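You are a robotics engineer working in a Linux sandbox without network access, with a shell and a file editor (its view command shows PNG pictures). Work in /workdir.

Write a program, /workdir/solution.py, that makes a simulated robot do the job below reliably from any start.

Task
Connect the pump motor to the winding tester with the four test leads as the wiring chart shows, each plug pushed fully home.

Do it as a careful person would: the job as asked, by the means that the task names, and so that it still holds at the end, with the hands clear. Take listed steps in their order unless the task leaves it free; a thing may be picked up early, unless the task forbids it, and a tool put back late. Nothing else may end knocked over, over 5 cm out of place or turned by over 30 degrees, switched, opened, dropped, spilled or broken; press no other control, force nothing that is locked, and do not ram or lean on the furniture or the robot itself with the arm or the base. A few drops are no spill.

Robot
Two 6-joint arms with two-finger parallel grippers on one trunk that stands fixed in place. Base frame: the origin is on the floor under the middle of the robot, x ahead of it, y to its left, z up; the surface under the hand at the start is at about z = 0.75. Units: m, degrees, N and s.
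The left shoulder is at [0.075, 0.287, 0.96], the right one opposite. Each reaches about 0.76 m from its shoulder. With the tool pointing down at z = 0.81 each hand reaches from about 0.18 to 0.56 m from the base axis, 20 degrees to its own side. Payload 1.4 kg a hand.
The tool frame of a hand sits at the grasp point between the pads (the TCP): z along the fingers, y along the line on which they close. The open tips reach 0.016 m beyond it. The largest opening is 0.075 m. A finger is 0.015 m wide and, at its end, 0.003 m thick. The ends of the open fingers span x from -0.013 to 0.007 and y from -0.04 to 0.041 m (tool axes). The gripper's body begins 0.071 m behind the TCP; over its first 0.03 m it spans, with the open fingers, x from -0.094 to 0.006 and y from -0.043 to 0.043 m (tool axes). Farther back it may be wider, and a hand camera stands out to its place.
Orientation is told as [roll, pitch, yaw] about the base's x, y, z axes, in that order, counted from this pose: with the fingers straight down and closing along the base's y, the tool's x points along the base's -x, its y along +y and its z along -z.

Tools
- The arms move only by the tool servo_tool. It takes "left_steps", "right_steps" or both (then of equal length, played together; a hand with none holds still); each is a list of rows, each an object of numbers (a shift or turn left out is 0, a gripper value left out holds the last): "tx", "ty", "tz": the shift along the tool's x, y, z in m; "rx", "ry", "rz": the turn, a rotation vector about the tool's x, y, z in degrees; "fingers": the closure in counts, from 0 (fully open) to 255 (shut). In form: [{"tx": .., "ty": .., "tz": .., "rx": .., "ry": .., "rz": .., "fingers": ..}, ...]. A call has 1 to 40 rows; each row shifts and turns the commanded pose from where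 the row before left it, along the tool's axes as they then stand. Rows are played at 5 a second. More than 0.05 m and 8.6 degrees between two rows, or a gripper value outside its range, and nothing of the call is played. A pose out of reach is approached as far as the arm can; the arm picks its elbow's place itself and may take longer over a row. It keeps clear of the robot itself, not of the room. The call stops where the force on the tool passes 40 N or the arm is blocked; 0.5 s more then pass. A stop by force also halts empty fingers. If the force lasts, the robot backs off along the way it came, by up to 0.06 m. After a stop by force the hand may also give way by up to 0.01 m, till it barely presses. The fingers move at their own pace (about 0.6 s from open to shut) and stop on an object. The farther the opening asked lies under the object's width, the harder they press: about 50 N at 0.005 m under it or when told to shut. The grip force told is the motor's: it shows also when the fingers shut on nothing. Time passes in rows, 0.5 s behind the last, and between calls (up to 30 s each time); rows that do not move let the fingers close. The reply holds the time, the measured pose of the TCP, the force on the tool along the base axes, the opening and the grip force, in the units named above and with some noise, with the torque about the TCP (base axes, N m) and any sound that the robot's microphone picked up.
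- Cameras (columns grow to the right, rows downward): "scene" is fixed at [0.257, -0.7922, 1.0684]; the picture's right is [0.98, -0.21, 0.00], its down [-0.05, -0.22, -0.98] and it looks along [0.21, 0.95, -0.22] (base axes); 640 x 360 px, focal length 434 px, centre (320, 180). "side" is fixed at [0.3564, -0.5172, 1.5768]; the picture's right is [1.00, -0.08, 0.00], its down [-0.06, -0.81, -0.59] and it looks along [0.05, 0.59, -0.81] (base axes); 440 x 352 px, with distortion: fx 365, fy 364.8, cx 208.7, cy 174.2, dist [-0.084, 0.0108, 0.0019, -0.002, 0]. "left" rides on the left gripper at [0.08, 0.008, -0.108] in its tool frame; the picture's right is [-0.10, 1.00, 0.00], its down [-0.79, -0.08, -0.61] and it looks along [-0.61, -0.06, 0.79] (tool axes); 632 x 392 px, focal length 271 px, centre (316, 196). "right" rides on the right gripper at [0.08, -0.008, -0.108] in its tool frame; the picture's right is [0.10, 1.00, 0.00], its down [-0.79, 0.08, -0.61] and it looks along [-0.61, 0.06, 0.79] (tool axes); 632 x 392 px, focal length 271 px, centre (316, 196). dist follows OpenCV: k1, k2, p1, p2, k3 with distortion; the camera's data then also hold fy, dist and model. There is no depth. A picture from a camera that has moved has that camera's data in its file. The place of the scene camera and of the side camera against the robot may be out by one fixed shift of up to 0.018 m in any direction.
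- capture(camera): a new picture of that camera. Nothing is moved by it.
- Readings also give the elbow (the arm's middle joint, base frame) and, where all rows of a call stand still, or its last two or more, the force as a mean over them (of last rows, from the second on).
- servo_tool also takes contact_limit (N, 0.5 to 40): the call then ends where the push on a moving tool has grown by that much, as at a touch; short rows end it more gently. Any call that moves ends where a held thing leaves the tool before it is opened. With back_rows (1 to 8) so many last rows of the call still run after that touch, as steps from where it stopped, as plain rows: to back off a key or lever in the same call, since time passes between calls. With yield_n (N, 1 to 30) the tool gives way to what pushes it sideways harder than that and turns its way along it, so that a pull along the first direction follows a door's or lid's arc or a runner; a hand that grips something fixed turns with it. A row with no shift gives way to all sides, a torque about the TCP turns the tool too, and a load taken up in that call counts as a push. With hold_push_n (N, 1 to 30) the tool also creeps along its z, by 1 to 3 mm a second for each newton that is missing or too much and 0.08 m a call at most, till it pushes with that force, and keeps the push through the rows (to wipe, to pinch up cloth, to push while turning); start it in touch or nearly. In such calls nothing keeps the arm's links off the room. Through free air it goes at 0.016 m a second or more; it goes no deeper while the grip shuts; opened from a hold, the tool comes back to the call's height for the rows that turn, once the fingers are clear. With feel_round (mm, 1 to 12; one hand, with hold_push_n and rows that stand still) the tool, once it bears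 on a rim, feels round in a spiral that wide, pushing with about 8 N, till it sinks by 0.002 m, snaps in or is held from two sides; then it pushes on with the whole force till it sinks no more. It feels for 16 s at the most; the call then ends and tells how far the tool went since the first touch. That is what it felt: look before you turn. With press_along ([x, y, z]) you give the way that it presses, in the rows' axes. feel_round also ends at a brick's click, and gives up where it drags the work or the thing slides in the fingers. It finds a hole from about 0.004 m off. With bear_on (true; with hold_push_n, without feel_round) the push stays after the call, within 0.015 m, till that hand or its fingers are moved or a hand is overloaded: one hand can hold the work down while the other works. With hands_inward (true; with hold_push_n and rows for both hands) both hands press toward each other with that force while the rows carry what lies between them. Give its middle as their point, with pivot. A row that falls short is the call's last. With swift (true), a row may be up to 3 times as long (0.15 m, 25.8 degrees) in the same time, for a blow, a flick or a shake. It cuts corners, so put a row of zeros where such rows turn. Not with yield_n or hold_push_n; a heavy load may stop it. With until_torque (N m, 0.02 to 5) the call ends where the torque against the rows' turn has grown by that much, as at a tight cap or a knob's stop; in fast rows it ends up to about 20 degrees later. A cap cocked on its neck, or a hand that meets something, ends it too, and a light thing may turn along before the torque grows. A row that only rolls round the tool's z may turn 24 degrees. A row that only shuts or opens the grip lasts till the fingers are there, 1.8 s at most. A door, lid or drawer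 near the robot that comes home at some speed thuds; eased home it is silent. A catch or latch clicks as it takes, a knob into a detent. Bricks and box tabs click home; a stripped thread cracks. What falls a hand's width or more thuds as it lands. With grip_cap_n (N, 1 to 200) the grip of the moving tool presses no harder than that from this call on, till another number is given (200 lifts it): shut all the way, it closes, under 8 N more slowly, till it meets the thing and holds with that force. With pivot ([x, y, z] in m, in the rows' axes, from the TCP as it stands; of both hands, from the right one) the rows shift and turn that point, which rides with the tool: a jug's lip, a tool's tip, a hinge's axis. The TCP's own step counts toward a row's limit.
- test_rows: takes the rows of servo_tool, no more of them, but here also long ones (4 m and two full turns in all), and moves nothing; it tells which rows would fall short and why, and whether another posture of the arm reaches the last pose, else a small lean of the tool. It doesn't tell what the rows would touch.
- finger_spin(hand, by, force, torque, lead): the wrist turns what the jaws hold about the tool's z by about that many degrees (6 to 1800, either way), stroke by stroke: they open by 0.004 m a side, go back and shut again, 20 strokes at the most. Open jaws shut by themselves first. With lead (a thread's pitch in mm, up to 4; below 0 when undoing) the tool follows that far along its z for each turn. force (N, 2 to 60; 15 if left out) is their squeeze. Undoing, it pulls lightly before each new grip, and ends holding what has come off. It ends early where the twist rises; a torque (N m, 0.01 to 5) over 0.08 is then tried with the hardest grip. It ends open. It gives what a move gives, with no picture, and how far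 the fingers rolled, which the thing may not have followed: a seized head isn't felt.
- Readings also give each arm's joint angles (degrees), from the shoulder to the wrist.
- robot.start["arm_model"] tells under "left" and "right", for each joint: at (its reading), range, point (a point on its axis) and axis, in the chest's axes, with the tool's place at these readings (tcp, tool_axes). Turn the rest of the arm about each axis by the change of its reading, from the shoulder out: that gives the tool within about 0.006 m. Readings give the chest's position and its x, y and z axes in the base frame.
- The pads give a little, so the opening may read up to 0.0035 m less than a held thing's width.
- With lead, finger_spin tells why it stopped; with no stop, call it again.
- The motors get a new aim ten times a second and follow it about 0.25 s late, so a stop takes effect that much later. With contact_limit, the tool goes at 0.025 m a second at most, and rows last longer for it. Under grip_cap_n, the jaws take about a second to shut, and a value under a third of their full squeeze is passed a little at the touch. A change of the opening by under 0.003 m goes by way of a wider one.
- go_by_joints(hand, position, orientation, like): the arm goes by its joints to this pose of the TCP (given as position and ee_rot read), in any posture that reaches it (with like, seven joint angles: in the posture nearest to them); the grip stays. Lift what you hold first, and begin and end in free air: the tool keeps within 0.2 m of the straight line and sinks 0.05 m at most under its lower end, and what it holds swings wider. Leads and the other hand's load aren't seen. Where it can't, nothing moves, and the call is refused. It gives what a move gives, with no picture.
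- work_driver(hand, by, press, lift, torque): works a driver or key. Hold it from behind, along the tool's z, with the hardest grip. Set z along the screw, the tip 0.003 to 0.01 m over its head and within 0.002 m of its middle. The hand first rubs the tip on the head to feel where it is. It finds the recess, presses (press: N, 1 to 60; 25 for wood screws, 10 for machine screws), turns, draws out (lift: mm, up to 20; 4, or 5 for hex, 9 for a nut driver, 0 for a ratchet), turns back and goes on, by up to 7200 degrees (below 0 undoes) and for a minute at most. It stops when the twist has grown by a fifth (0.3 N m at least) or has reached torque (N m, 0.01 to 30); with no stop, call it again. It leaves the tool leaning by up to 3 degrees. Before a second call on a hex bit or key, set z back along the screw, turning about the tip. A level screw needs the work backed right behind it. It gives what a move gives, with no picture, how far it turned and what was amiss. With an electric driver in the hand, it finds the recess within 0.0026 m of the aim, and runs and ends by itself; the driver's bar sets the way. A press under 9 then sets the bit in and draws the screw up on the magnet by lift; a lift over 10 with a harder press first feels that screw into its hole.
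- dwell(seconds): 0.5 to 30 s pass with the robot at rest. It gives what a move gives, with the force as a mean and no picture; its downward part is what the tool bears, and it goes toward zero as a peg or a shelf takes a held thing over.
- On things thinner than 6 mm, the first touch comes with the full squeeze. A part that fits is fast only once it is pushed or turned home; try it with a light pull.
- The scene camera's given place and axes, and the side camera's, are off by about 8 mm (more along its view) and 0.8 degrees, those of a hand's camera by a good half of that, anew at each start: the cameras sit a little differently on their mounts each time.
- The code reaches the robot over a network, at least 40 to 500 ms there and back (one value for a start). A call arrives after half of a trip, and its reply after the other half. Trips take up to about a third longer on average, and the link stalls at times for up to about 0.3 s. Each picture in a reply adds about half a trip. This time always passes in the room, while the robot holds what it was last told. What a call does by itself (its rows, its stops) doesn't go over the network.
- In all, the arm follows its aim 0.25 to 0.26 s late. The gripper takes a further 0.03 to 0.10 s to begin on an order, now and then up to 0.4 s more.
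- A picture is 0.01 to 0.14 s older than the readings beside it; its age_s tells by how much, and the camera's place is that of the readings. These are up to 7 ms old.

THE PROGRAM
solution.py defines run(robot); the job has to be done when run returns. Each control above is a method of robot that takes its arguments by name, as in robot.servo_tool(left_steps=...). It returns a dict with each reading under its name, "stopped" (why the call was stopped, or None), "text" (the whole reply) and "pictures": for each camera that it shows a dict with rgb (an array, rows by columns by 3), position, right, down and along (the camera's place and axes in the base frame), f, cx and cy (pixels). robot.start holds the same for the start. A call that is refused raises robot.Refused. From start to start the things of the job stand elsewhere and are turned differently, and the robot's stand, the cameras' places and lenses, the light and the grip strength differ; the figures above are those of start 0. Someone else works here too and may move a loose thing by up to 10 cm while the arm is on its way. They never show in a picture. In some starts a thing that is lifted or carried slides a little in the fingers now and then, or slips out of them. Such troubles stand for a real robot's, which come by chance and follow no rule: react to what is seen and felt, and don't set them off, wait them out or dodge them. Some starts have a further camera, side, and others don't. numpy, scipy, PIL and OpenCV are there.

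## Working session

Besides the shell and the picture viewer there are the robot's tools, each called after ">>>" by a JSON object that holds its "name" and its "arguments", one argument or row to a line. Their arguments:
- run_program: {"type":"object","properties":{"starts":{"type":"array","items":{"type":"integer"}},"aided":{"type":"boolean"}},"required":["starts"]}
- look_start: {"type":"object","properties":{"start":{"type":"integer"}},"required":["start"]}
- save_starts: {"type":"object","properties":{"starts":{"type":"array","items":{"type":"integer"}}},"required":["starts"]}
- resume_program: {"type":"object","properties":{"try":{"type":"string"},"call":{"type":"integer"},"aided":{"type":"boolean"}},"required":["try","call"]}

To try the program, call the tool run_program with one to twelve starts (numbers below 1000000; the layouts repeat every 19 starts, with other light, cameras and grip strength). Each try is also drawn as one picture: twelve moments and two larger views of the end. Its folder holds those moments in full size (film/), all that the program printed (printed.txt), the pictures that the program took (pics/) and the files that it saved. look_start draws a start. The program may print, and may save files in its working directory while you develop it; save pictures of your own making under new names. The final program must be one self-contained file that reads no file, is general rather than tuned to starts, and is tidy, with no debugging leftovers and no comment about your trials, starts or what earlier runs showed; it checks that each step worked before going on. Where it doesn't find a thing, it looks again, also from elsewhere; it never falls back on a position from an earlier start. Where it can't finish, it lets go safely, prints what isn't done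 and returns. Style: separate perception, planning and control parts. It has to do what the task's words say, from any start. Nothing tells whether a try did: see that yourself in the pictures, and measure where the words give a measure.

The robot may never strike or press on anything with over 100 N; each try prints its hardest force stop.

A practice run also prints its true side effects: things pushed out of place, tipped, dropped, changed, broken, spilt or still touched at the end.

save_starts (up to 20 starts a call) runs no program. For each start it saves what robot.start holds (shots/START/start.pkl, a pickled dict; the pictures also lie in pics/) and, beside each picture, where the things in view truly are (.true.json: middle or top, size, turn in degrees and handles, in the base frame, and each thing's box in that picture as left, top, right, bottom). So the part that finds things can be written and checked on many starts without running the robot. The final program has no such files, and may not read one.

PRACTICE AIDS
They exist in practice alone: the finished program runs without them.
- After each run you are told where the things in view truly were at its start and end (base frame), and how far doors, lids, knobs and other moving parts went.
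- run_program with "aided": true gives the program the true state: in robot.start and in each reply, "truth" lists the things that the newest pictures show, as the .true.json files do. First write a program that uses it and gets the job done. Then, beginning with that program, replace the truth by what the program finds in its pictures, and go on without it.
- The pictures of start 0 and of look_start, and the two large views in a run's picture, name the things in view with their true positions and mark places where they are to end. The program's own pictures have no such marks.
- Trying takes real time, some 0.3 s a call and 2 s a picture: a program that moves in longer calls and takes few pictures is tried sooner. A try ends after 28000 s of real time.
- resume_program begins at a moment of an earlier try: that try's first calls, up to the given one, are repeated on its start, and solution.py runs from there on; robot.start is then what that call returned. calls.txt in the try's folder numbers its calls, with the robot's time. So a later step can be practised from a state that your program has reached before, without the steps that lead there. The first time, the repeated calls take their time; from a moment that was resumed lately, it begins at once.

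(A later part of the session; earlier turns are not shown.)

```bash
cd /workdir; cat parts/picture.py parts/panel.py parts/plugs.py
```

```text
# ======================================================================================
# Perception
# ======================================================================================

def blur(image, sigma):
    return cv2.GaussianBlur(image, (0, 0), sigma).reshape(image.shape)


def grow(mask, radius):
    size = 2 * int(round(radius)) + 1
    return cv2.dilate(mask.astype(np.uint8), cv2.getStructuringElement(cv2.MORPH_ELLIPSE, (size, size))) > 0


def camera_pose(data):
    axes = np.array([data["right"], data["down"], data["along"]], float).T
    return frame(Rotation.from_matrix(axes).as_matrix(), data["position"])


class Picture:
    """A pinhole picture with the best known pose of its camera."""

    def __init__(self, data, pose):
        self.rgb = np.asarray(data["rgb"], np.float32)
        self.pose = pose
        self.f = float(data["f"])
        self.centre = np.array([data["cx"], data["cy"]]) - 0.5
        self.size = np.array(self.rgb.shape[1::-1])
        self.free = np.ones(self.rgb.shape[:2], bool)
        hue, self.saturation, self.value = cv2.split(cv2.cvtColor(blur(self.rgb, 0.7) / 255, cv2.COLOR_RGB2HSV))
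        self.tints = {colour: (self.saturation > 0.08) & ((hue - low) % 360 < high - low)
                      for colour, (low, high) in HUES.items()}
        self.masks = {colour: tint & (self.saturation > 0.42) & (self.value > 0.08) for colour, tint in self.tints.items()}
        self.masks["blue"] &= ~grow(self.masks["red"], 2)

    def pixels(self, in_camera):
        return in_camera[..., :2] / np.maximum(in_camera[..., 2:], 1e-3) * self.f + self.centre

    def project(self, points):
        return self.pixels((np.asarray(points) - self.pose[:3, 3]) @ self.pose[:3, :3])

    def rays(self, pixels):
        """Directions in the camera's frame, of unit depth."""
        flat = (np.asarray(pixels, float) - self.centre) / self.f
        return np.concatenate([flat, np.ones(flat.shape[:-1] + (1,))], -1)

    def on_level(self, pixels, height):
        rays = self.rays(pixels) @ self.pose[:3, :3].T
        return self.pose[:3, 3] + rays * (height - self.pose[2, 3]) / np.minimum(rays[..., 2:], -1e-3)

    def pixels_per_metre(self, point):
        return self.f / max((point - self.pose[:3, 3]) @ self.pose[:3, 2], 0.02)

    def sample(self, image, points):
        """The image's values at a grid of points; 0 outside the picture."""
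        uv = self.project(points).astype(np.float32)
        return cv2.remap(image.astype(np.float32), uv[..., 0], uv[..., 1], cv2.INTER_LINEAR)

    def silhouette(self, hulls):
        mask = np.zeros(self.free.shape, np.uint8)
        for points in hulls:
            if ((points - self.pose[:3, 3]) @ self.pose[:3, 2]).max() > 0.02:
                corners = np.int32(np.clip(self.project(points), -8000, 8000) * 8)
                cv2.fillConvexPoly(mask, cv2.convexHull(corners), 1, shift=3)
        return mask > 0

    def cover(self, hulls, margin):
        """Marks what these convex things may hide."""
        self.free &= ~grow(self.silhouette(hulls), margin)


def find_fingertips(pictures, mount):
    """The open fingers' tips, as points of the tool's frame and rays of its camera. The fingers are
    the grey shapes that stay in place while the background changes."""
    picture = pictures[0]
    vivid = np.minimum(np.max([p.saturation * p.value / (p.value + 0.04) for p in pictures], 0), 0.45)
    found = []
    for side, sections in zip((-1, 1), finger_sections(FULL_GAP)):
        tip = (FINGERTIP + [0, FULL_GAP / 2, 0]) * [1, side, 1]
        expected = picture.pixels(apply(inverse(mount), tip))
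        corners = picture.pixels(apply(inverse(mount), sections[:3].reshape(-1, 3))) - expected + [16, 10]
        wedge = np.zeros((36, 33), np.uint8)
        cv2.fillConvexPoly(wedge, cv2.convexHull(np.int32(corners * 8)), 255, cv2.LINE_AA, 3)
        left, top = np.maximum(expected - [56, 50], 0).astype(int)
        score = cv2.matchTemplate(vivid[top:top + 116, left:left + 113], -wedge.astype(np.float32), cv2.TM_CCOEFF_NORMED)
        score = cv2.resize(score, None, fx=5, fy=5, interpolation=cv2.INTER_CUBIC)
        if score.max() < 0.75:
            return None
        at = (np.array(np.unravel_index(score.argmax(), score.shape))[::-1] - 2) / 5
        found.append((tip, picture.rays(at + [left + 16, top + 10])))
    return tuple(map(np.array, zip(*found)))


class Panel:
    """The printed socket plate of a device. Its frame lies in the middle of the row of sockets,
    x away from the robot, y to the left, z up."""

    CELL = 0.0005
    NEAR, FAR, HALF_WIDTH, BORDER = -0.040, 0.022, 0.088, 0.008
    DEPTH_SCALE = {"motor": 0.993, "tester": 0.985}

    def __init__(self, name):
        self.name = name
        x = np.arange(self.FAR + self.BORDER - self.CELL / 2, self.NEAR - self.BORDER, -self.CELL)[:, None]
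        y = np.arange(self.HALF_WIDTH + self.BORDER - self.CELL / 2, -self.HALF_WIDTH - self.BORDER, -self.CELL)[None]
        self.from_cells = np.array([[0, -self.CELL, x[0, 0]], [-self.CELL, 0, y[0, 0]], [0, 0, 1]])
        self.from_cells[0] *= self.DEPTH_SCALE[name]
        beyond = np.maximum(np.maximum(x - self.FAR, self.NEAR - x), np.abs(y) - self.HALF_WIDTH)
        ink = np.zeros(beyond.shape, np.float32)
        bits = np.unpackbits(np.frombuffer(zlib.decompress(base64.b64decode(LETTERING[name])), np.uint8))
        ink[98:132, 36:348] = bits.reshape(34, 312)
        for socket_y in SOCKET_Y:
            ink += 0.7 * np.clip((0.0023 - np.hypot(x, y - socket_y)) / self.CELL + 0.5, 0, 1)
        trusted = beyond < 0.004
        if name == "motor":
            trusted &= x < self.FAR - 0.003
        else:
            trusted &= x > self.NEAR + 0.002
        self.layers = np.dstack([ink, beyond > 0, trusted]).astype(np.float32)

    def search(self, picture, guess, reach, turns):
        """Slides the lettering over the picture, within `reach` of the guessed pose and at the given
        turns from it. Returns the best pose and its correlation."""
        cell = 0.0015
        template = blur(cv2.resize(self.layers[22:-20, 27:-27, 0], None, fx=1 / 3, fy=1 / 3,
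                                   interpolation=cv2.INTER_AREA), 0.8)
        middle = self.from_cells @ [26.5 + 1.5 * template.shape[1], 21.5 + 1.5 * template.shape[0], 1]
        pad = np.ceil(np.asarray(reach) / cell).astype(int)
        rows, cols = template.shape + 2 * pad
        x, y = np.meshgrid((rows - 1) / 2 - np.arange(rows), (cols - 1) / 2 - np.arange(cols), indexing="ij")
        grid = np.dstack([x * cell + middle[0], y * cell + middle[1], np.zeros_like(x)])
        grey = picture.rgb.min(2)
        best = (guess, 0.0)
        for degrees in turns:
            pose = guess @ frame(turn(Z, degrees), np.zeros(3))
            flat = picture.sample(grey, apply(pose, grid))
            paper = cv2.morphologyEx(flat, cv2.MORPH_CLOSE, np.ones((5, 5), np.uint8))
            ink = blur((paper - flat) / (paper + 60.0), 0.6)
            ink[::2, ::2] += 0.02
            score = cv2.matchTemplate(ink, template, cv2.TM_CCOEFF_NORMED)
            at = np.unravel_index(score.argmax(), score.shape)
            if score[at] > best[1]:
                best = (pose @ frame(np.eye(3), np.r_[(pad - at) * cell, 0.0]), float(score[at]))
        return best

    def render(self, picture, in_camera, origin, size):
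        """The plate's layers as a window of the picture would show them."""
        centre = (picture.centre - origin) * 2 + 0.5
        lens = np.array([[2 * picture.f, 0, centre[0]], [0, 2 * picture.f, centre[1]], [0, 0, 1]])
        warp = lens @ in_camera[:3, [0, 1, 3]] @ self.from_cells
        smooth = blur(self.layers, max(0.25 * np.linalg.norm(in_camera[:3, 3]) / picture.f / self.CELL, 0.4))
        fine = cv2.warpPerspective(smooth, warp, tuple(int(n) for n in 2 * size))
        return cv2.resize(fine, tuple(int(n) for n in size), interpolation=cv2.INTER_AREA)

    def slide(self, picture, pose, origin, marks, reach):
        """Turns the plate about the camera, by up to `reach` pixels, until its lettering covers the dark
        marks in a window of the picture."""
        ink = self.render(picture, pose, origin, np.array(marks.shape[::-1]))[..., 0]
        score = cv2.matchTemplate(np.pad(blur(marks, 0.8), reach), blur(ink, 0.8) - blur(ink, 4.0), cv2.TM_CCORR)
        shift = np.array(np.unravel_index(score.argmax(), score.shape))[::-1] - reach
        middle = origin + np.array(ndimage.center_of_mass(ink + 1e-6))[::-1]
        return twist(np.r_[np.zeros(3), np.cross(*unit(picture.rays([middle, middle + shift])))]) @ pose

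    def align(self, picture, guess):
        """Refines the plate's pose by comparing its rendering with the picture.
        Returns the pose in the camera's frame, its information matrix and the correlation, or None."""
        pose = start = inverse(picture.pose) @ guess
        outline = np.array([[x, y, 0] for x in (self.NEAR - 0.01, self.FAR + 0.01) for y in (-0.1, 0.1)])
        corners = picture.pixels(apply(pose, outline))
        origin = np.clip(corners.min(0) - 10, 0, picture.size).astype(int)
        end = np.clip(corners.max(0) + 10, 0, picture.size).astype(int)
        if (end - origin).min() < 24:
            return None
        window = np.s_[origin[1]:end[1], origin[0]:end[0]]
        rgb, per_mm = picture.rgb[window], 0.001 * picture.f / np.linalg.norm(pose[:3, 3])
        rays = picture.rays(np.dstack(np.meshgrid(np.arange(origin[0], end[0]), np.arange(origin[1], end[1]))))
        stroke = np.ones((2 * int(2.5 * per_mm) + 3,) * 2, np.uint8)
        paper = cv2.morphologyEx(blur(rgb.min(2), 0.7), cv2.MORPH_CLOSE, stroke)
        coloured = blur(rgb.min(2), 0.7) < 0.5 * blur(rgb.max(2), 0.7) - 8
        marks = (paper - blur(rgb.min(2), 0.7)) / (paper + 60.0) * (picture.free[window] & ~grow(coloured, 2))
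        pose = self.slide(picture, pose, origin, marks, int(3 + 8 * per_mm))
        steepness = np.clip(-2 * unit(pose[:3, 3]) @ pose[:3, 2], 0.4, 1.0)
        for sigma in (1.8 * per_mm * steepness, 1.0 * per_mm * steepness, 0.7, 0.7):
            layers = self.render(picture, pose, origin, end - origin)
            trusted = (layers[..., 2] > 0.5) & picture.free[window]
            inner = trusted & ~grow(layers[..., 1] > 0.2, sigma + 1.5)
            if inner.sum() < 300:
                return None
            hidden = inner & ((paper < 0.55 * np.percentile(paper[inner], 75)) | coloured)
            use = trusted & ~grow(hidden, 1.5 + 2 * per_mm) & ~(grow(hidden, 2 + 7 * per_mm) & ~inner)
            if (use & inner).sum() < 300:
                return None
            weight = use.astype(np.float32)[..., None]

            def local(image, width):
                return blur(image * weight, width) / (blur(weight, width) + 1e-4)

            wide = 5.0 * per_mm + sigma
            light = local(rgb.mean(2, keepdims=True), wide) + 10.0
            seen = ((local(rgb, sigma) - local(rgb, wide)) / light)[use]
            for _ in range(3):
                model = blur(self.render(picture, pose, origin, end - origin)[..., :2], 0.7)
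                slope_v, slope_u = np.gradient(model, axis=(0, 1))
                flow = self.flow(picture, pose, rays)
                stack = np.concatenate([model[..., None], slope_u[..., None] * flow[..., None, 0, :]
                                        + slope_v[..., None] * flow[..., None, 1, :]], -1)
                stack = stack.reshape(stack.shape[:2] + (14,)).astype(np.float32)
                stack = (local(stack, sigma) - local(stack, wide))[use].reshape(-1, 2, 7).astype(float)
                paints = np.linalg.lstsq(stack[..., 0], seen, rcond=None)[0]
                fitted = stack[..., 0] @ paints
                miss = seen - fitted
                spread = np.zeros(use.shape, np.float32)
                spread[use] = (miss ** 2).mean(1)
                spread = local(spread[..., None], 2.0 * per_mm)[use][:, 0]
                trust = 1.0 / (spread + 2.0 * np.median(spread) + 1e-5)
                jacobian = -np.einsum("nlk,lc->nck", stack[..., 1:], paints)
                weighted = jacobian * trust[:, None, None] / (30.0 * max(sigma, 1.0) ** 2)
                information = np.einsum("nck,ncj->kj", weighted, jacobian)
                prior = np.diag(1.0 / np.array([0.02, 0.02, 0.02, 0.06, 0.06, 0.06]) ** 2)
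                pull = np.einsum("nck,nc->k", weighted, miss) - prior @ untwist(inverse(start) @ pose)
                pose = pose @ twist(np.linalg.solve(information + prior, pull))
        ink, rim = stack[inner[use], :, 0].T
        shade = seen[inner[use]].mean(1)
        ink, shade = (v - rim * (rim @ v) / (rim @ rim + 1e-9) for v in (ink, shade))
        return (pose, information, -np.corrcoef(shade, ink)[0, 1]) if ink.std() > 0.02 else None

    @staticmethod
    def flow(picture, pose, rays):
        """How the plate's image moves (pixels) at each ray with a small twist of the plate."""
        depth = pose[:3, 3] @ pose[:3, 2] / np.minimum(rays @ pose[:3, 2], -0.02)
        points = (rays * depth[..., None] - pose[:3, 3]) @ pose[:3, :3]
        rows = (np.eye(3)[:2] - rays[..., :2, None] * Z) * (picture.f / depth)[..., None, None] @ pose[:3, :3]
        return np.concatenate([rows, np.cross(points[..., None, :], rows)], -1)


def prism(radius, sides, front, back):
    ring = heading(np.arange(sides) * 360.0 / sides) * radius
    return np.vstack([ring + Z * front, ring + Z * back])


PLUG_HULLS = [prism(0.0075, 6, 0.0, -BODY), prism(0.004, 8, -BODY, -BODY - RELIEF),
              prism(0.0021, 6, -BODY - RELIEF, -BODY - RELIEF - 0.008)]
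LYING_SPREAD = np.array([0.01, 0.0015, 0.01, 0.04, 0.3, 0.15])


def lying_plug(face, degrees):
    """The pose of a plug that lies on one of its flats with its pin pointing this way; its y is up."""
    along = heading(degrees)
    return frame(np.stack([np.cross(Z, along), Z + 0 * along, along], -1), face)


def standing_plug(face, toward):
    """The pose of a plug with its pin down, as fingers that point `toward` hold it."""
    return frame(np.array([np.cross(heading(toward), Z), -heading(toward), -Z]).T, face)


def plug_middle(plug):
    return plug[..., :3, 3] - plug[..., :3, 2] * BODY / 2


class Outline:
    """The edge of one colour in a picture, around the place where a plug is expected."""

    def __init__(self, picture, colour, plug):
        glare = picture.tints[colour] & picture.silhouette([apply(plug, prism(0.005, 8, -0.004, -BODY))])
        self.picture, self.mask = picture, picture.masks[colour] | glare
        self.scale = picture.pixels_per_metre(plug_middle(plug))
        near = picture.silhouette([apply(plug, prism(0.02, 8, 0.012, -BODY - RELIEF - 0.008))])
        self.unknown = ~picture.free | grow(np.any([m for c, m in picture.masks.items() if c != colour], 0), 2)
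        self.unknown[[0, -1]] = self.unknown[:, [0, -1]] = True
        slope = -np.dstack(np.gradient(blur(self.mask.astype(np.float32), 1.5))[::-1])
        points, normals, cut = [], [], []
        for du, dv in ((1, 0), (-1, 0), (0, 1), (0, -1)):
            v, u = np.nonzero((self.mask & near & ~np.roll(self.mask, (-dv, -du), (0, 1)))[1:-1, 1:-1])
            v, u = v + 1, u + 1
            points.append(np.c_[u + du / 2, v + dv / 2])
            normals.append(slope[v, u] + slope[v + dv, u + du] + [1e-3 * du, 1e-3 * dv])
            cut.append(self.unknown[v + dv, u + du])
        self.points, self.normals, self.cut = np.vstack(points), unit(np.vstack(normals)), np.concatenate(cut)

    def misses(self, plug, swell):
        """How far (m) each edge point lies outside the plug's silhouette. Where something may hide
        the rest of the plug, lying inside is no miss."""
        distances = []
        for hull in PLUG_HULLS:
            pixels = self.picture.project(apply(plug, hull))
            corners = pixels[cv2.convexHull(pixels.astype(np.float32), returnPoints=False)[:, 0]]
            edges = np.roll(corners, -1, 0) - corners
            outward = unit(edges[:, ::-1] * [1, -1] + 1e-9)
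            beyond = self.points @ outward.T - np.sum(corners * outward, 1)
            facing = (self.normals @ outward.T > -0.5) | self.cut[:, None]
            distances.append(np.where(facing, beyond, -1e3).max(1))
        miss = (np.min(distances, 0) - swell) / self.scale
        return np.where(self.cut, np.maximum(miss, 0), miss)

    def agreement(self, plug):
        """The visible share of the plug's body, and how well the colour fills it and no more (at best 1)."""
        body = self.picture.silhouette([apply(plug, prism(0.0066, 12, -0.0005, -BODY))])
        whole = 2 * 0.0066 * BODY * self.scale ** 2
        inside = body & (self.mask | ~self.unknown)
        around = self.picture.silhouette([apply(plug, prism(0.012, 12, 0.005, -BODY + 0.004))])
        around &= ~grow(self.picture.silhouette([apply(plug, PLUG_HULLS[0])]), 1 + 0.001 * self.scale) & ~self.unknown
        fill = (self.mask & inside).sum() / max(inside.sum(), 1)
        spill = (self.mask & around).sum() / max(around.sum(), 1)
        return inside.sum() / max(body.sum(), 0.4 * whole), fill - spill


def fit_plug(pictures, colour, guess, spread):
    """Fits the plug's silhouette to its colour in the pictures; `spread` tells how far it may be
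    from the guess along and about its own axes. Returns its pose and the agreement with each picture."""
    outlines = [Outline(picture, colour, guess) for picture in pictures]
    spread = np.r_[spread, [0.5] * len(outlines)]
    pivot = frame(np.eye(3), [0.0, 0.0, -BODY / 2])

    def pose(x):
        return guess @ pivot @ twist(x[:6]) @ inverse(pivot)

    def misses(x):
        found = np.concatenate([outline.misses(pose(x), swell) for outline, swell in zip(outlines, x[6:])])
        return np.r_[x / spread, found / 0.0012], np.r_[np.ones(len(x)), 1 / (1 + (found / gate) ** 2) ** 2]

    x = np.zeros(len(spread))
    for gate in (0.008, 0.004, 0.002, 0.001):
        x = robust_fit(misses, x, np.r_[[1e-5] * 3, [1e-3] * 3, [0.01] * len(outlines)], rounds=3)
    return pose(x), np.array([outline.agreement(pose(x)) for outline in outlines])


def find_plugs(picture, colour, low, high):
    """The plugs of this colour that lie on the table between two corners (x, y), each with a score."""
    cell = 0.0015
    x, y = np.meshgrid(np.arange(low[0], high[0], cell), np.arange(low[1], high[1], cell), indexing="ij")
    table = np.dstack([x, y, np.full_like(x, LYING)])
    mask = picture.sample(picture.masks[colour], table)
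    metal = picture.sample((picture.saturation < 0.45) & picture.free, table)
    thick = np.argwhere(ndimage.distance_transform_edt(mask > 0.5) * cell > 0.0052)[:4000]
    turns = np.arange(0, 360, 10)

    def mean(image, along, across):
        offsets = np.array([[a, b, 0.0] for a in along for b in across]) / cell
        at = thick[:, None, None] + np.einsum("tij,nj->tni", turn(Z, turns), offsets)[..., :2]
        return ndimage.map_coordinates(image, np.moveaxis(at, -1, 0), order=0).mean(-1)

    score = (mean(mask, (-0.014, -0.007, 0.007, 0.014), (-0.0045, 0.0045))
             - 0.7 * mean(mask, (0.022, 0.027), (-0.004, 0, 0.004))
             - 0.5 * mean(mask, (-0.023, -0.01, 0.01), (-0.012, 0.012))
             + 0.3 * mean(mask, (-0.021, -0.025, -0.03), (0,))
             + 0.3 * mean(metal, (0.021, 0.024, 0.027), (0,)))
    found = []
    while score.size and score.max() > 0.85:
        i, t = np.unravel_index(score.argmax(), score.shape)
        guess = lying_plug(table[tuple(thick[i])] + heading(turns[t]) * BODY / 2, turns[t])
        plug, [(visible, agreement)] = fit_plug([picture], colour, guess, LYING_SPREAD)
        if visible > 0.6 and agreement > 0.65:
            found.append((plug, visible * agreement * score[i, t]))
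        offset = (thick - thick[i]) * cell @ turn(Z, turns[t])[:2, :2]
        score[(np.abs(offset) < [0.026, 0.011]).all(1)] = 0
    return found


def find_cables(picture, colour, plugs):
    """Places (x, y) on the table that show this colour, apart from these plugs."""
    hidden = grow(picture.silhouette([apply(plug, hull) for plug in plugs for hull in PLUG_HULLS[:2]]), 2)
    places = picture.on_level(np.argwhere(picture.masks[colour] & ~hidden)[:, ::-1], TABLE + 0.003)[:, :2]
    places = places[(np.abs(places - [0.4, 0.0]) < [0.25, 0.6]).all(1)]
    return np.unique(np.round(places / 0.003), axis=0) * 0.003
```

```bash
cd /workdir; cat parts/calib.py parts/debug.py parts/harness.py; cat sm.sh fake.py pk.py x2.py; ls runs
```

```text
class Calibration:
    """Where the hands, their cameras and the two devices really are.

    Each arm has unknown joint offsets, a sag under the hand's weight, a shift of its readings and
    a seat of its camera. These and the devices' places are fitted to all that was seen and touched."""

    ARM_SPREAD = np.r_[[1.6] * 6, [2.0] * 6, [0.003] * 3, [0.0045] * 3, [0.008] * 3]
    ARM_MEAN = np.r_[[0.0] * 6, 0.0, 1.5, 2.8, 6.0, 11.5, 5.0, 0.0, 0.0, 0.006, [0.0] * 6]
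    PLATE_NOISE = np.diag(np.array([0.0007, 0.001, 0.0007, 0.006, 0.01, 0.004]) ** 2)

    def __init__(self, kinematics, mounts):
        self.kinematics, self.mounts = kinematics, mounts
        self.arms = {hand: self.ARM_MEAN.copy() for hand in HANDS}
        self.places = {}
        self.plates = {hand: [] for hand in HANDS}
        self.touches = {hand: [] for hand in HANDS}
        self.sightings = {hand: [] for hand in HANDS}
        self.tips = {}

    def true_joints(self, hand, q):
        return q + self.arms[hand][:6] + self.arms[hand][6:12] * self.kinematics[hand].levers(q)

    def tool(self, hand, q):
        """The tool's pose at these joint readings."""
        return shifted(self.kinematics[hand].forward(self.true_joints(hand, q)), self.arms[hand][12:15])

    def joints(self, hand, tool):
        """The joint readings at which the tool has this pose, and their distance from the limits."""
        q, margin = self.kinematics[hand].solve(shifted(tool, -self.arms[hand][12:15]))
        first = 2 * q - self.true_joints(hand, q)
        read = first + q - self.true_joints(hand, first)
        return read, np.minimum(margin + 2.0, self.kinematics[hand].margin(read))

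    def mount(self, hand):
        """The camera's pose in the tool's frame."""
        return self.mounts[hand] @ twist(self.arms[hand][15:])

    def device(self, name):
        return frame(turn(Z, np.degrees(self.places[name][3])), self.places[name][:3])

    def add_plate(self, hand, q, name, in_camera, information):
        if name not in self.places:
            pose = self.tool(hand, q) @ self.mount(hand) @ in_camera
            self.places[name] = np.r_[pose[:3, 3], np.radians(azimuth(pose[:3, 0]))]
        spread = np.linalg.inv(information + 100 * np.eye(6)) + self.PLATE_NOISE
        self.plates[hand].append((q, name, in_camera, np.linalg.inv(np.linalg.cholesky(spread))))

    def add_touch(self, hand, q, point):
        """A point of the hand was on the table at these joint readings."""
        self.touches[hand].append((q, point))

    def add_sighting(self, hand, q, point, name, on_plate):
        """A point of the hand was seen at this place in a plate's frame."""
        self.sightings[hand].append((q, point, name, on_plate))

    def add_tips(self, hand, points, rays):
        """Points of the fingers were seen along these rays of the hand's camera."""
        self.tips[hand] = (points, rays)

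    def fit(self):
        names, size = list(self.places), len(self.ARM_MEAN)

        def misses(x):
            self.arms = dict(zip(HANDS, x[:2 * size].reshape(2, -1)))
            self.places = dict(zip(names, x[2 * size:].reshape(-1, 4)))
            sure = [(self.arms[hand] - self.ARM_MEAN) / self.ARM_SPREAD for hand in HANDS]
            sure.append([(self.places[name][2] - TABLE - PLATE_HEIGHT[name]) / 0.001 for name in names])
            sure = np.concatenate(sure)
            found = np.concatenate([part for hand in HANDS for part in self.misses(hand)] + [[]])
            return np.r_[sure, found], np.r_[np.ones(len(sure)), 1 / np.sqrt(1 + (found / 2) ** 2)]

        start = np.concatenate([self.arms[hand] for hand in HANDS] + [self.places[name] for name in names])
        steps = np.r_[self.ARM_SPREAD, self.ARM_SPREAD, [0.01] * 4 * len(names)] * 0.01
        misses(robust_fit(misses, start, steps, rounds=2))

    def misses(self, hand):
        if self.plates[hand]:
            q, names, in_camera, whiten = zip(*self.plates[hand])
            devices = {name: inverse(self.device(name)) for name in self.places}
            seen = self.tool(hand, np.array(q)) @ self.mount(hand) @ np.array(in_camera)
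            yield np.einsum("nij,nj->ni", whiten, untwist(np.array([devices[n] for n in names]) @ seen)).ravel()
        if self.touches[hand]:
            q, points = map(np.array, zip(*self.touches[hand]))
            yield (apply(self.tool(hand, q), points[:, None])[:, 0, 2] - TABLE) / 0.001
        if self.sightings[hand]:
            q, points, names, on_plate = zip(*self.sightings[hand])
            places = [apply(self.device(name), place) for name, place in zip(names, on_plate)]
            yield (apply(self.tool(hand, np.array(q)), np.array(points)[:, None])[:, 0] - places).ravel() / 0.0012
        if hand in self.tips:
            points, rays = self.tips[hand]
            seen = apply(inverse(self.mount(hand)), points)
            yield (seen[:, :2] / seen[:, 2:] - rays[:, :2]).ravel() / 0.002


import pickle, time, traceback
np.set_printoptions(precision=4, suppress=True, linewidth=220)
DBG = {"n": 0, "log": None, "calls": [], "img": 0, "t0": time.time()}


def trace(*a):
    if DBG["log"] is None: DBG["log"] = open("trace.txt", "w")
    print("[%d]" % DBG["n"], *[np.round(v, 4) if isinstance(v, float) else str(v).replace("\n", "") for v in a], file=DBG["log"], flush=True)


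def overlay(pictures, plug):
    ims = []
    for p in pictures:
        c = np.clip(p.project(plug_middle(plug)), [70, 70], p.size - 70).astype(int)
        im = p.rgb.copy(); im[~p.free] = im[~p.free] * 0.85 + [25, 0, 25]
        im = cv2.resize(im[c[1] - 70:c[1] + 70, c[0] - 70:c[0] + 70], None, fx=3, fy=3, interpolation=cv2.INTER_CUBIC)
        for hull in PLUG_HULLS[:2] + [prism(0.002, 8, PIN, 0)]:
            uv = (p.project(apply(plug, hull)) - c + 70) * 3 + 1
            cv2.polylines(im, [cv2.convexHull(np.int32(uv * 8))], True, (255, 0, 255), 1, cv2.LINE_8, 3)
        ims.append(im)
    DBG["img"] += 1
    cv2.imwrite("ov_%03d_%d.jpg" % (DBG["n"], DBG["img"]), np.clip(np.hstack(ims)[..., ::-1], 0, 255).astype(np.uint8))


class Spy:
    def __init__(s, robot):
        s.robot = robot; s.start = robot.start; s.Refused = robot.Refused
        DBG["calls"].append(("start", {}, {k: v for k, v in robot.start.items()}))

    def __getattr__(s, name):
        def call(**k):
            r = getattr(s.robot, name)(**k); DBG["n"] += 1
            DBG["calls"].append((name, k, {a: ({c: {x: y for x, y in p.items() if x != "rgb"} for c, p in v.items()} if a == "pictures" else v) for a, v in r.items()}))
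            if name == "servo_tool":
                hs = [h for h in HANDS if h + "_steps" in k]
                extra = [l for l in r["text"].split("\n") if not l.startswith(("left", "right", "chest", "clock", "stopped"))]
                trace("  servo", hs, len(k[hs[0] + "_steps"]), {a: b for a, b in k.items() if "steps" not in a and a != "press_along"} or "", "t", r["clock"], [(r[h + "_position"], r[h + "_wrist_force"], r[h + "_finger_gap"]) for h in hs], (r["stopped"] or "")[:100], extra or "")
            elif "truth" in r:
                now = {(t["name"][0], tuple(t["centre"]), t["yaw"], t["tilt"]) for t in r["truth"] if t["name"].endswith("plug")}
                trace("  capture", k["camera"], sorted(now - DBG.setdefault("seen", set()))); DBG["seen"] |= now
            else:
                trace("  " + name, k)
            return r
        return call


plain_run = run


def run(robot):
    robot = Spy(robot)
    try:
        plain_run(robot)
    except Exception:
        trace("CRASH", traceback.format_exc()); print("CRASH")
    finally:
        trace("END", time.time() - DBG["t0"], time.process_time())
        pickle.dump(DBG["calls"], open("calls.pkl", "wb"))


def resumed(robot, run, hand=None, end=None):
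    C = pickle.load(open(f'/workdir/runs/{run}/calls.pkl', 'rb'))
    class R: start = C[0][2]
    J = Job(R)
    J.arms.robot = Spy(robot); J.arms.reading = robot.start
    line = [l for l in open(f'/workdir/runs/{run}/trace.txt') if 'survey' in l][0]
    d = eval('[' + line.split('survey ')[1].split("} [")[0].rstrip().rstrip('}').replace('} {', '},{').replace('array', 'np.array') + '}]')
    J.calibration.places, J.calibration.arms = d
    if hand:
        J.hold = Hold(hand, end, USUAL_HOLD)
    return J


def base_rows(arms, hand, shifts):
    rot = reported_pose(arms.reading, hand)[:3, :3]
    return [dict(zip(("tx", "ty", "tz"), map(float, rot.T @ np.array(s, float) / 1000))) for s in shifts]


def run(robot):
    try:
        experiment(robot)
    except Exception:
        trace("CRASH", traceback.format_exc()); print("CRASH", traceback.format_exc())
    finally:
        pickle.dump(DBG["calls"], open("calls.pkl", "wb"))
#!/bin/sh
# short summary of runs
for d in "$@"; do echo "== $d"; grep -E "STEP|SETBACK|CRASH|END|pushed|passed its limit|left the tool|leaves|thud|laid|blocked" runs/$d/trace.txt | sed -E 's/array//g; s/np.float64//g; s/ +/ /g' | cut -c1-${W:-130}; done
import os; os.environ['OMP_NUM_THREADS']='1'; os.environ['OPENBLAS_NUM_THREADS']='1'
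import pickle,sys,numpy as np,time,json,glob
from solution import *
def setup(run='007_start0'):
    C=pickle.load(open(f'runs/{run}/calls.pkl','rb')); st=C[0][2]
    class R: start=st
    J=Job(R)
    line=[l for l in open(f'runs/{run}/trace.txt') if 'survey' in l][0]
    d=eval('['+line.split('survey ')[1].split("} [")[0].rstrip().rstrip('}').replace('} {','},{').replace('array','np.array')+'}]')
    J.calibration.places,J.calibration.arms=d
    return J


import pk,re
class Replay:
    """pictures of a run, posed by the calibration of its survey"""
    def __init__(s,run):
        s.run=run; s.J=setup(run); s.C,s.F=pk.load(run); s.L=open(f'runs/{run}/trace.txt').read().split('\n')
        P=s.J.calibration.places
        my=np.round(P['motor'][1]/0.05)*0.05; mx=np.round((P['motor'][0]-0.002)/0.05)*0.05+0.002
        s.true={'motor':np.array([mx,my,0.7978]),'tester':np.array([mx+0.0072,my-0.3,0.804])}
    def at(s,n):
        s.J.arms.reading=[c[2] for c in s.C[:n+1] if c[0]!='capture'][-1]
    def shot(s,n):
        s.at(n); hand=s.C[n][1]['camera']; data=dict(s.C[n][2]['pictures'][hand]); data['rgb']=pk.rgb(s.F[n])
        class R:
            def capture(self,camera): return {'pictures':{hand:data}}
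        s.J.arms.robot=R(); return s.J.arms.look(hand)
    def events(s):
        end=hand=None
        for l in s.L:
            m=re.match(r'\[(\d+)\] (\w+)',l)
            if not m: continue
            if m[2]=='STEP': end=eval(re.search(r"\('.*?'\)",l)[0]); hand='left' if ' left ' in l else 'right'
            yield int(m[1]),m[2],hand,end,l
    def truth(s,n,end):
        sock=s.true[end[1]]+[0,SOCKET_Y[SOCKETS[end[1]].index(WIRING[end[0]][end[1]])],0]
        T=[t for t in s.C[n][2].get('truth',[]) if t['name']==end[0]+' test plug']
        if not T: return None
        t=min(T,key=lambda t:np.linalg.norm(np.array(t['centre'])-sock)); return np.array(t['centre'])-sock,t['tilt'],t['yaw']


if __name__=='__main__':
    J=setup(); cal,room=J.calibration,J.room
    for h in HANDS:
        for p in J.SURVEY+J.WIDER_SURVEY+J.LOOKOUTS+[J.REST]:
            q,m=cal.joints(h,mirrored(h,*p)); print(h,p,q.round(),m.round(),np.round(room.clearances(h,q,0.075,(cal.joints(OTHER[h],mirrored(OTHER[h],*p))[0],0.075)),3))
    for my in (0.15,0.2,0.25):
        cal.places['motor'][1]=my; cal.places['tester'][1]=my-0.3; room.plugged=set()
        for end in ENDS:
            for h in HANDS:
                t=time.time(); k,tw=plan_insertion(room,h,USUAL_HOLD,end); o=''
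                if np.isfinite(k):
                    s=room.socket(*end); home=upright(USUAL_HOLD,s,tw); q=cal.joints(h,shifted(home,PIN*Z))[0]; w=OTHER[h]
                    v=plan_view(room,w,s,tw+110*SIDE[w],(q,HELD_GAP))
                    if v is not None:
                        e=(v@cal.mount(w))[:3,3]-s-0.015*Z; qw=cal.joints(w,v)[0]
                        r=room.route(w,cal.joints(w,mirrored(w,*J.REST))[0],qw,SHUT_GAP,(cal.joints(h,standoff(home))[0],HELD_GAP))
                        o=(np.linalg.norm(e).round(2),wrap(azimuth(e)-tw).round(),(90-angle_between(e,Z)).round(),v[:3,3].round(2),np.round(room.clearances(w,qw,SHUT_GAP,(q,HELD_GAP)),3),r and len(r))
                    else: o='NO VIEW'
                print(my,end,h,np.round(k,2),tw.round(),*o,round(time.time()-t,2))
            room.plugged.add(end)
import pickle,glob,re,numpy as np,cv2,json
def load(run):
    C=pickle.load(open(f'/workdir/runs/{run}/calls.pkl','rb'))
    files=sorted(f for f in glob.glob(f'/workdir/runs/{run}/pics/*.png') if '/000_' not in f)
    files.sort(key=lambda f:int(f.split('/')[-1].split('_')[0]))
    caps=[n for n,c in enumerate(C) if c[0]=='capture']
    assert len(files)==len(caps),(len(files),len(caps))
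    return C,dict(zip(caps,files))
def rgb(f): return cv2.imread(f)[...,::-1]
def tile(ims,c):
    ims=list(ims)
    while len(ims)%c: ims.append(np.zeros_like(ims[0]))
    return np.vstack([np.hstack(ims[i:i+c]) for i in range(0,len(ims),c)])
def label(im,t):
    im=np.ascontiguousarray(np.clip(im,0,255).astype(np.uint8)); cv2.putText(im,t,(3,14),0,0.5,(0,0,0),3); cv2.putText(im,t,(3,14),0,0.5,(255,255,0),1); return im
def show(im,name='a'): cv2.imwrite(f'/workdir/viz/{name}.png',np.clip(im[...,::-1] if im.ndim==3 else im,0,255).astype(np.uint8))


def experiment(robot):
    J = resumed(robot, '009_start3', 'right', ('yellow', 'motor')); A = J.arms; h = 'right'; K = A.kinematics[h]
    np.set_printoptions(precision=1, sign='+', floatmode='fixed')
    p0 = reported_pose(A.reading, h); q0 = A.joints(h); cmd = p0.copy()
    tool, pts, axes = K.chain(q0)
    Jv = np.cross(axes, tool[:3, 3] - pts)
    def go(goal, tag):
        nonlocal cmd
        poses = np.concatenate([[cmd], straight_line(cmd, goal, 0.02, 6.0)])
        steps = untwist(inverse(poses[:-1]) @ poses[1:]) * np.r_[[1.0] * 3, [180 / np.pi] * 3]
        rows = [dict(zip(("tx", "ty", "tz", "rx", "ry", "rz"), map(float, s))) for s in steps]
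        ok = A.play({h: rows + [{"tx": 0.0}] * 3}); cmd = goal if ok else reported_pose(A.reading, h)
        b = reported_pose(A.reading, h); r = A.reading; q = A.joints(h)
        t2, p2, a2 = K.chain(q); F = np.array(r.get(h + '_mean force', r[h + '_wrist_force'])); M = np.array(r[h + '_moment'])
        tau = np.cross(a2, t2[:3, 3] - p2) @ F + a2 @ M
        print(tag, 'cmd', (goal - p0)[:3, 3] * 1000, 'meas', (b - p0)[:3, 3] * 1000, 'rot', np.degrees(Rotation.from_matrix(b[:3, :3] @ p0[:3, :3].T).as_rotvec()),
              'F', F, 'dq', K.solve(goal)[0] - q, 'tau', np.round(tau * 10), r['stopped'] or '')
    go(p0, 'zero')
    gains = np.array([80, 80, 80, 10, 10, 10.0])
    for f in (5, 10, 15, 20, 10, 0):
        go(K.forward(q0 + np.degrees(Jv @ [0, 0, -f] / gains)), 'ff %d' % f)
    for d in (20, 40, 0):
        go(shifted(p0, -d / 1000 * Z), 'down')
    for v in (Y * 15, -Y * 15, X * 10, -X * 10, 0 * X):
        go(shifted(p0, v / 1000), 'side')
    down = [float(v) for v in -p0[2, :3]]
    for f, n in ((20, 8), (1, 10)):
        A.play({h: [{"tx": 0.0}] * n}, hold_push_n=f, press_along=down); r = A.reading; b = reported_pose(r, h)
        print('hold', f, (b - p0)[:3, 3] * 1000, np.degrees(Rotation.from_matrix(b[:3, :3] @ p0[:3, :3].T).as_rotvec()), r[h + '_wrist_force'], r.get(h + '_mean force'), r['stopped'], r['clock'])
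        A.play({h: [{"tx": 0.0}] * 3}); r = A.reading; b = reported_pose(r, h)
        print('after', f, (b - p0)[:3, 3] * 1000, r[h + '_wrist_force'], r.get(h + '_mean force'), r['stopped'])
002_start0
003_start0
004_start0
005_start0
006_start0
006_start22
006_start26
006_start33
007_start0
007_start26
008_start0
009_start0
009_start1
009_start2
009_start3
010_start0
011_start3
```

```bash
cd /workdir; W=170 ./sm.sh 009_start0 009_start1 009_start2 009_start3 | head -170; cat runs/011_start3/printed.txt | cut -c1-260
```

```text
== 009_start0
[23] STEP 1.4255 ('red', 'motor') right [0.3144 0.0356 0.7567] False
[42] pushed False [ 0.0065 0.0017 -0.0128]
[43] pushed False [ 0.0051 0.0027 -0.0141]
[57] pushed False [ 0.0057 -0.002 -0.0144]
[58] pushed False [ 0.0048 -0.0007 -0.0146]
[67] pushed False [ 0.0053 -0.0029 -0.0103]
[69] SETBACK the plug does not go in
[73] laid 0.0036
[79] STEP 0.0204 ('red', 'motor') left [0.3437 0.0543 0.7567] False
[99] pushed False [-0.0024 -0.0003 -0.0095]
[111] pushed False [ 0.0114 0.0021 -0.0063]
[121] pushed True [-0.0012 0.0004 -0.0165]
[130] STEP 1.0204 ('red', 'tester') left [ 0.3243 -0.0525 0.7565] False
[151] pushed True [-0.0033 -0. -0.0185]
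[160] STEP 0.0204 ('yellow', 'motor') left [0.4143 0.0766 0.7565] False
[178] pushed True [-0.001 0.0007 -0.0218]
[187] STEP 3.6917 ('yellow', 'tester') left [0.4583 0.0752 0.7567] False
[206] pushed False [ 0.0035 -0.0009 -0.012 ]
[207] pushed False [ 0.0017 -0.0025 -0.0116]
[210] servo ['left'] 2 t 494.9 [([0.5402, -0.1158, 0.8397], [-0.1, 0.7, 0.0], 0.0)] stopped in row 2 (left hand): the held thing left the tool; the commanded pose is now 
[210] SETBACK the hand was stopped
[216] STEP 0.0204 ('blue', 'tester') right [ 0.3034 -0.1215 0.7568] False
[236] pushed False [-0.0046 0.0035 -0.0217]
[237] pushed False [-0.004 0.003 -0.0225]
[246] pushed False [-0.0005 0.0004 -0.0173]
[247] pushed False [ 0.0005 -0.0013 -0.0169]
[259] pushed False [ 0.0004 -0.0015 -0.0166]
[260] pushed False [-0.0005 -0. -0.0203]
[262] SETBACK the plug does not go in
[266] laid 0.0038
[272] STEP 1.0204 ('blue', 'tester') right [ 0.3082 -0.0344 0.7566] False
[289] pushed False [ 0.0023 -0.0011 -0.0207]
[290] pushed True [ 0.0018 -0.0015 -0.0209]
[299] STEP 7.0119 ('blue', 'motor') right [ 0.3337 -0.1118 0.7567] (([ 0.3074, -0.0506, 0.7565]), (-140.0))
[312] laid 0.0089
[319] STEP 0.8291 ('blue', 'motor') left [0.3061 0.1277 0.7566] False
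[337] servo ['left'] 3 {'hold_push_n': 20, 'feel_round': 4} t 819.2 [([0.5453, 0.2593, 0.8119], [-2.0, -0.3, 1.6], 0.0137)] stopped in row 3 (left hand): the force on the
[337] pushed True [-0.0017 -0.0003 -0.0219]
[346] STEP 0.5391 ('green', 'tester') left [ 0.4038 -0.0187 0.7567] False
[371] pushed False [-0.0023 -0.0049 -0.0087]
[385] pushed False [ 0.0054 -0.0075 -0.0065]
[394] pushed False [ 0.0096 -0.0006 -0.0077]
[396] SETBACK the plug does not go in
[400] laid 0.0007
[407] STEP 1.3334 ('green', 'tester') left [0.352 0.0934 0.7567] False
[425] pushed False [ 0.0019 -0.0035 -0.0116]
[426] pushed False [ 0.0008 -0.0039 -0.0113]
[440] pushed False [ 0.0033 -0.0071 -0.0133]
[441] pushed False [ 0.009 -0.0018 -0.0138]
[456] pushed False [ 0.0039 -0.006 -0.0162]
[457] pushed False [ 0.0049 -0.004 -0.0162]
[459] SETBACK the plug does not go in
[464] laid 0.0051
[470] STEP 0.3469 ('green', 'motor') left [ 0.3848 -0.0193 0.7565] False
[487] pushed True [-0.0003 0.0008 -0.0207]
[496] STEP 3.0204 ('green', 'tester') right [ 0.4687 -0.0388 0.7572] False
[514] pushed False [ 0.0046 -0.0017 -0.0167]
[515] pushed False [ 0.0043 -0.001 -0.0187]
[525] pushed True [ 0.0011 0.0008 -0.0239]
[548] END 2996.1469 93.6218
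== 009_start1
[23] STEP 1.6062 ('red', 'motor') right [0.2965 0.0657 0.7567] False
[42] pushed False [-0.0033 -0.0002 -0.0159]
[43] pushed False [-0.0057 0.0027 -0.0183]
[52] pushed False [-0.0052 -0.0038 -0.0145]
[53] pushed False [-0.0105 0.0006 -0.0168]
[65] pushed False [-0.001 -0.005 -0.0089]
[67] SETBACK the plug does not go in
[71] laid -0.0007
[77] STEP 2.187 ('red', 'motor') right [0.3906 0.0267 0.7569] False
[89] SETBACK the plug has slipped out
[91] servo ['left', 'right'] 8 t 189.5 [([0.3271, 0.1138, 0.9693], [-2.0, 2.6, -0.5], 0.0745), ([0.3257, -0.1324, 0.9708], [0.2, -0.7, 0.1], 0.0749)] ['heard: thud']
[93] STEP 0.0204 ('yellow', 'motor') left [0.3547 0.1123 0.7565] False
[111] pushed True [ 0.0002 0.0017 -0.0196]
[120] STEP 6.5666 ('yellow', 'tester') left [0.4018 0.1133 0.7566] False
[123] SETBACK the plug cannot be gripped
[128] STEP 5.0262 ('yellow', 'tester') left [0.4024 0.1129 0.7566] False
[131] SETBACK the plug cannot be gripped
[136] STEP 4.3265 ('blue', 'tester') right [ 0.3073 -0.0175 0.7564] False
[142] SETBACK a finger came down on something
[147] STEP 2.0613 ('blue', 'tester') right [ 0.3065 -0.0176 0.7566] False
[166] pushed True [-0.0055 -0.0031 -0.0186]
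[175] STEP 4.7012 ('blue', 'motor') left [ 0.2562 -0.016 0.7567] False
[197] pushed False [ 0.0025 -0.0043 -0.008 ]
[208] pushed False [ 0.0067 0.0031 -0.0076]
[220] pushed False [-0.0025 -0.0087 -0.0073]
[222] SETBACK the plug does not go in
[226] laid 0.0031
[233] STEP 0.1315 ('blue', 'motor') right [0.3074 0.2041 0.7567] False
[252] pushed True [-0.0018 0.0004 -0.0199]
[261] STEP 0.0204 ('green', 'tester') right [ 0.2949 -0.1693 0.7564] False
[281] pushed False [ 0.0061 -0.0002 -0.0125]
[282] pushed False [ 0.005 -0.0008 -0.0135]
[294] pushed True [ 0.002 0.002 -0.0246]
[303] STEP 4.8553 ('green', 'motor') right [ 0.3277 -0.1644 0.7563] False
[322] pushed True [-0.0003 -0.0011 -0.02 ]
[331] STEP 6.7788 ('yellow', 'tester') left [0.4004 0.1073 0.7565] False
[348] pushed False [ 0.0022 -0.0032 -0.0124]
[349] pushed False [ 0.0026 -0.0027 -0.0123]
[363] pushed False [ 0.0013 0.0017 -0.0225]
[364] pushed True [ 0.0013 0.002 -0.023 ]
[387] END 2152.7738 89.4198
== 009_start2
[23] STEP 0.3469 ('red', 'motor') left [0.3132 0.0322 0.7565] False
[42] pushed False [ 0.006 -0.0025 -0.0162]
[43] pushed False [ 0.0044 -0.0056 -0.0162]
[52] pushed False [-0.0029 -0.0007 -0.0167]
[53] pushed False [-0.0037 -0.0035 -0.0159]
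[64] pushed False [-0.0018 -0.009 -0.0128]
[65] pushed False [-0.0012 -0.0062 -0.0133]
[67] SETBACK the plug does not go in
[71] laid 0.0012
[77] STEP 4.0204 ('red', 'motor') left [ 0.3093 -0.0417 0.7567] False
[83] SETBACK a finger came down on something
[89] STEP 2.5204 ('red', 'tester') left [ 0.3048 -0.0429 0.7566] False
[109] pushed False [ 0.004 -0.004 -0.0119]
[110] pushed False [ 0.0027 -0.0052 -0.0124]
[119] pushed False [-0.0002 -0.0006 -0.0161]
[120] pushed False [-0.0013 -0.0021 -0.0155]
[129] pushed False [-0.0028 -0.0051 -0.0146]
[130] pushed False [-0.0018 -0.0039 -0.0143]
[132] SETBACK the plug does not go in
[136] laid 0.0213
[143] STEP 1.0204 ('red', 'tester') left [0.3136 0.2144 0.7566] False
[164] pushed False [ 0.0005 0.0002 -0.0157]
[165] pushed False [ 0.0007 0.0005 -0.0188]
[174] pushed False [-0.0025 -0.0074 -0.016 ]
[175] pushed False [-0.0021 -0.0068 -0.0179]
[189] pushed False [-0.0015 -0.0065 -0.0162]
[190] pushed False [-0.0009 -0.0049 -0.0179]
[192] SETBACK the plug does not go in
[196] laid 0.0176
[202] STEP 3.0204 ('yellow', 'motor') left [ 0.3976 -0.0051 0.7565] False
[208] SETBACK a finger came down on something
[214] STEP 4.0204 ('yellow', 'motor') left [ 0.3975 -0.0103 0.7565] False
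[221] SETBACK a finger came down on something
[227] STEP 3.65 ('yellow', 'tester') left [ 0.3971 -0.0111 0.7565] False
[233] SETBACK a finger came down on something
[239] STEP 4.6463 ('yellow', 'tester') left [ 0.3971 -0.015 0.7567] False
[245] SETBACK a finger came down on something
[251] STEP 0.0204 ('blue', 'tester') right [ 0.3617 -0.0867 0.7566] False
[273] pushed False [ 0.0041 0.0013 -0.0142]
[274] pushed False [ 0.0036 0.0009 -0.0154]
[283] pushed True [-0.0024 -0.0007 -0.0225]
[292] STEP 1.5698 ('blue', 'motor') right [ 0.3036 -0.0996 0.7567] False
[309] pushed True [-0.0012 -0.0006 -0.0198]
[318] STEP 0.0204 ('green', 'tester') right [ 0.3969 -0.1295 0.7565] False
[336] pushed True [-0.0021 0.0003 -0.0221]
[345] STEP 1.4905 ('green', 'motor') right [ 0.4371 -0.1194 0.7564] False
[363] pushed False [ 0.0011 -0.0005 -0.0123]
[364] pushed False [ 0.0017 -0.0008 -0.0166]
[374] pushed False [-0.0021 -0.0012 -0.0137]
[375] pushed False [-0.0019 -0.0012 -0.0164]
[383] pushed True [-0.0012 -0.0001 -0.0183]
[392] STEP 0.0204 ('red', 'motor') right [0.3029 0.0813 0.7563] False
[412] pushed False [ 0.003 0.0009 -0.01 ]
[421] pushed True [-0.0001 -0.0007 -0.0196]
[430] STEP 6.8876 ('red', 'tester') right [0.353 0.0292 0.7565] (([0.3074, 0.0906, 0.7565]), (140.0))
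[437] SETBACK the plug does not stay put
[441] STEP 3.9217 ('red', 'tester') left [0.3518 0.0309 0.7565] (([0.3118, 0.1343, 0.7565]), (119.99999999999999))
[456] laid 0.0073
[463] STEP 0.3469 ('red', 'tester') right [0.3047 0.1298 0.7563] False
[484] pushed False [-0.0047 0.0009 -0.0179]
[485] pushed False [-0.0083 0.0022 -0.0224]
[494] pushed True [-0.0022 -0.0009 -0.0238]
[503] STEP 2.0204 ('yellow', 'motor') left [ 0.3914 -0.0144 0.7565] False
[524] pushed False [-0.0006 0.0014 -0.0161]
[525] pushed False [-0.0012 0.0008 -0.0183]
[534] pushed False [-0.0048 -0.0041 -0.0081]
zero cmd [+0.0 +0.0 +0.0] meas [+0.0 +0.1 -0.1] rot [+0.1 +0.1 +0.1] F [-2.2 -0.4 +2.7] dq [+0.0 +0.0 -0.0 -0.0 +0.2 -0.0] tau [ +6.0 -13.0  -4.0  +1.0  +1.0  -0.0] 
ff 5 cmd [-18.9 -13.7 -39.8] meas [-0.4 -0.7 -6.2] rot [-0.8 -0.6 -0.0] F [ -9.0  -1.5 +19.8] dq [-0.2 +1.4 +0.8 +5.3 -2.6 +0.7] tau [ +27.0 -105.0  -50.0  -12.0   +9.0   -1.0] 
ff 10 cmd [-40.3 -29.8 -76.5] meas [ -2.3  -4.8 -19.1] rot [-2.3 -0.9 -0.4] F [-11.7  -2.9 +30.9] dq [ -0.4  +2.4  +1.1 +10.9  -5.7  +1.3] tau [ +30.0 -166.0  -81.0  -22.0  +18.0   -1.0] 
ff 15 cmd [ -63.8  -48.2 -109.9] meas [+2.7 -0.3 -4.4] rot [-1.1 -4.6 -2.0] F [ -8.8  -2.0 +10.5] dq [ -1.0  +5.0  +2.2 +17.8 -10.3  +1.3] tau [+24.0 -51.0 -17.0  -2.0  +5.0  -1.0] stopped in row 3 (right hand): the force on the tool passed its limit at 43 N (
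ff 20 cmd [ -89.2  -68.5 -139.6] meas [+2.4 -0.9 -4.9] rot [+1.4 -6.5 -2.4] F [-10.1  -2.0 +10.6] dq [ -0.9  +8.2  -0.5 +27.4 -12.1  +0.8] tau [+29.0 -49.0 -14.0  -1.0  +5.0  -1.0] stopped in row 8 (right hand): the force on the tool passed its limit at 47 N (
ff 10 cmd [-40.3 -29.8 -76.5] meas [ -1.2  -6.1 -20.6] rot [-1.8 -1.6 -1.4] F [-11.2  -1.4 +32.2] dq [ -0.4  +2.1  +0.7 +11.9  -6.5  +0.7] tau [ +35.0 -177.0  -91.0  -29.0  +19.0   -0.0] 
ff 0 cmd [-0.0 -0.0 -0.0] meas [+3.9 -0.6 -2.1] rot [+0.7 -0.4 -0.4] F [-0.8 +1.5 +5.0] dq [+0.3 -0.6 +0.2 +0.9 +0.0 -0.2] tau [+10.0 -32.0 -21.0  -9.0  +2.0  +1.0] 
down cmd [ +0.0  +0.0 -20.0] meas [+3.8 -1.0 -6.5] rot [-0.5 -1.9 -0.8] F [-12.9  -2.5 +19.6] dq [-0.2 +0.9 +0.1 +0.5 -1.9 +0.9] tau [ +37.0 -100.0  -41.0   -8.0   +9.0   -2.0] 
down cmd [ +0.0  +0.0 -40.0] meas [ +6.5  -2.4 -13.6] rot [-1.7 -4.7 -2.5] F [-21.5  -3.8 +28.4] dq [-0.7 +1.6 -0.0 +1.7 -5.4 +1.8] tau [ +63.0 -141.0  -54.0  -10.0  +16.0   -3.0] 
down cmd [+0.0 +0.0 +0.0] meas [+6.1 +0.1 -2.0] rot [+0.3 -0.9 -0.4] F [-0.5 +0.5 +3.7] dq [+0.3 -1.1 +1.0 +1.1 -0.4 +0.3] tau [ +4.0 -25.0 -17.0  -8.0  +4.0  +0.0] 
side cmd [ +0.0 +15.0  +0.0] meas [+3.7 +4.8 -2.6] rot [-1.9 -0.2 -1.5] F [-4.0 -5.2 +6.7] dq [+0.5 -0.5 +0.5 -0.9 -1.7 +0.4] tau [-10.0 -33.0 -10.0  +0.0 +12.0  -2.0] 
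side cmd [ +0.0 -15.0  +0.0] meas [+6.3 -3.5 -1.4] rot [+3.1 -0.5 +1.2] F [+2.8 +5.9 +2.3] dq [+0.2 -1.3 +1.4 +2.1 +2.3 -0.5] tau [+19.0 -24.0 -28.0 -16.0  -4.0  +2.0] 
side cmd [+10.0  +0.0  +0.0] meas [+7.5 -1.2 -3.2] rot [-1.0 +1.4 +0.3] F [-12.5  -3.1 +12.1] dq [+0.0 -0.4 +1.1 -2.3 +0.4 +0.1] tau [+32.0 -59.0 -17.0  +2.0  +6.0  -1.0] 
side cmd [-10.0  +0.0  +0.0] meas [+1.6 +1.8 -1.1] rot [+2.4 -1.3 -0.2] F [+8.9 +3.8 -0.8] dq [+0.9 -1.1 +0.6 +3.1 +1.0 -0.1] tau [-16.0 -10.0 -23.0 -16.0  +1.0  +2.0] 
side cmd [+0.0 +0.0 +0.0] meas [+4.7 +0.0 -2.1] rot [+1.0 +0.0 -0.1] F [-3.4 -2.5 +5.8] dq [+0.5 -0.6 +0.7 +0.5 +0.8 -0.3] tau [ +1.0 -30.0 -12.0  -2.0  +6.0  -1.0] 
hold 20 [+5.5 -1.2 -7.1] [-0.7 -2.2 -1.0] [-12.7, -2.1, 20.3] [-10.48, -2.2, 17.17] None 126.6
after 20 [+5.6 -1.2 -7.1] [-12.8, -2.4, 20.1] [-13.35, -2.64, 19.83] None
hold 1 [+5.5 +0.0 -1.9] [+0.4 -0.5 -0.1] [0.3, 0.6, 3.7] [-2.63, 0.64, 6.08] None 130.7
after 1 [+5.4 +0.0 -1.9] [-0.5, 0.5, 4.0] [-0.36, 0.94, 3.83] None
```

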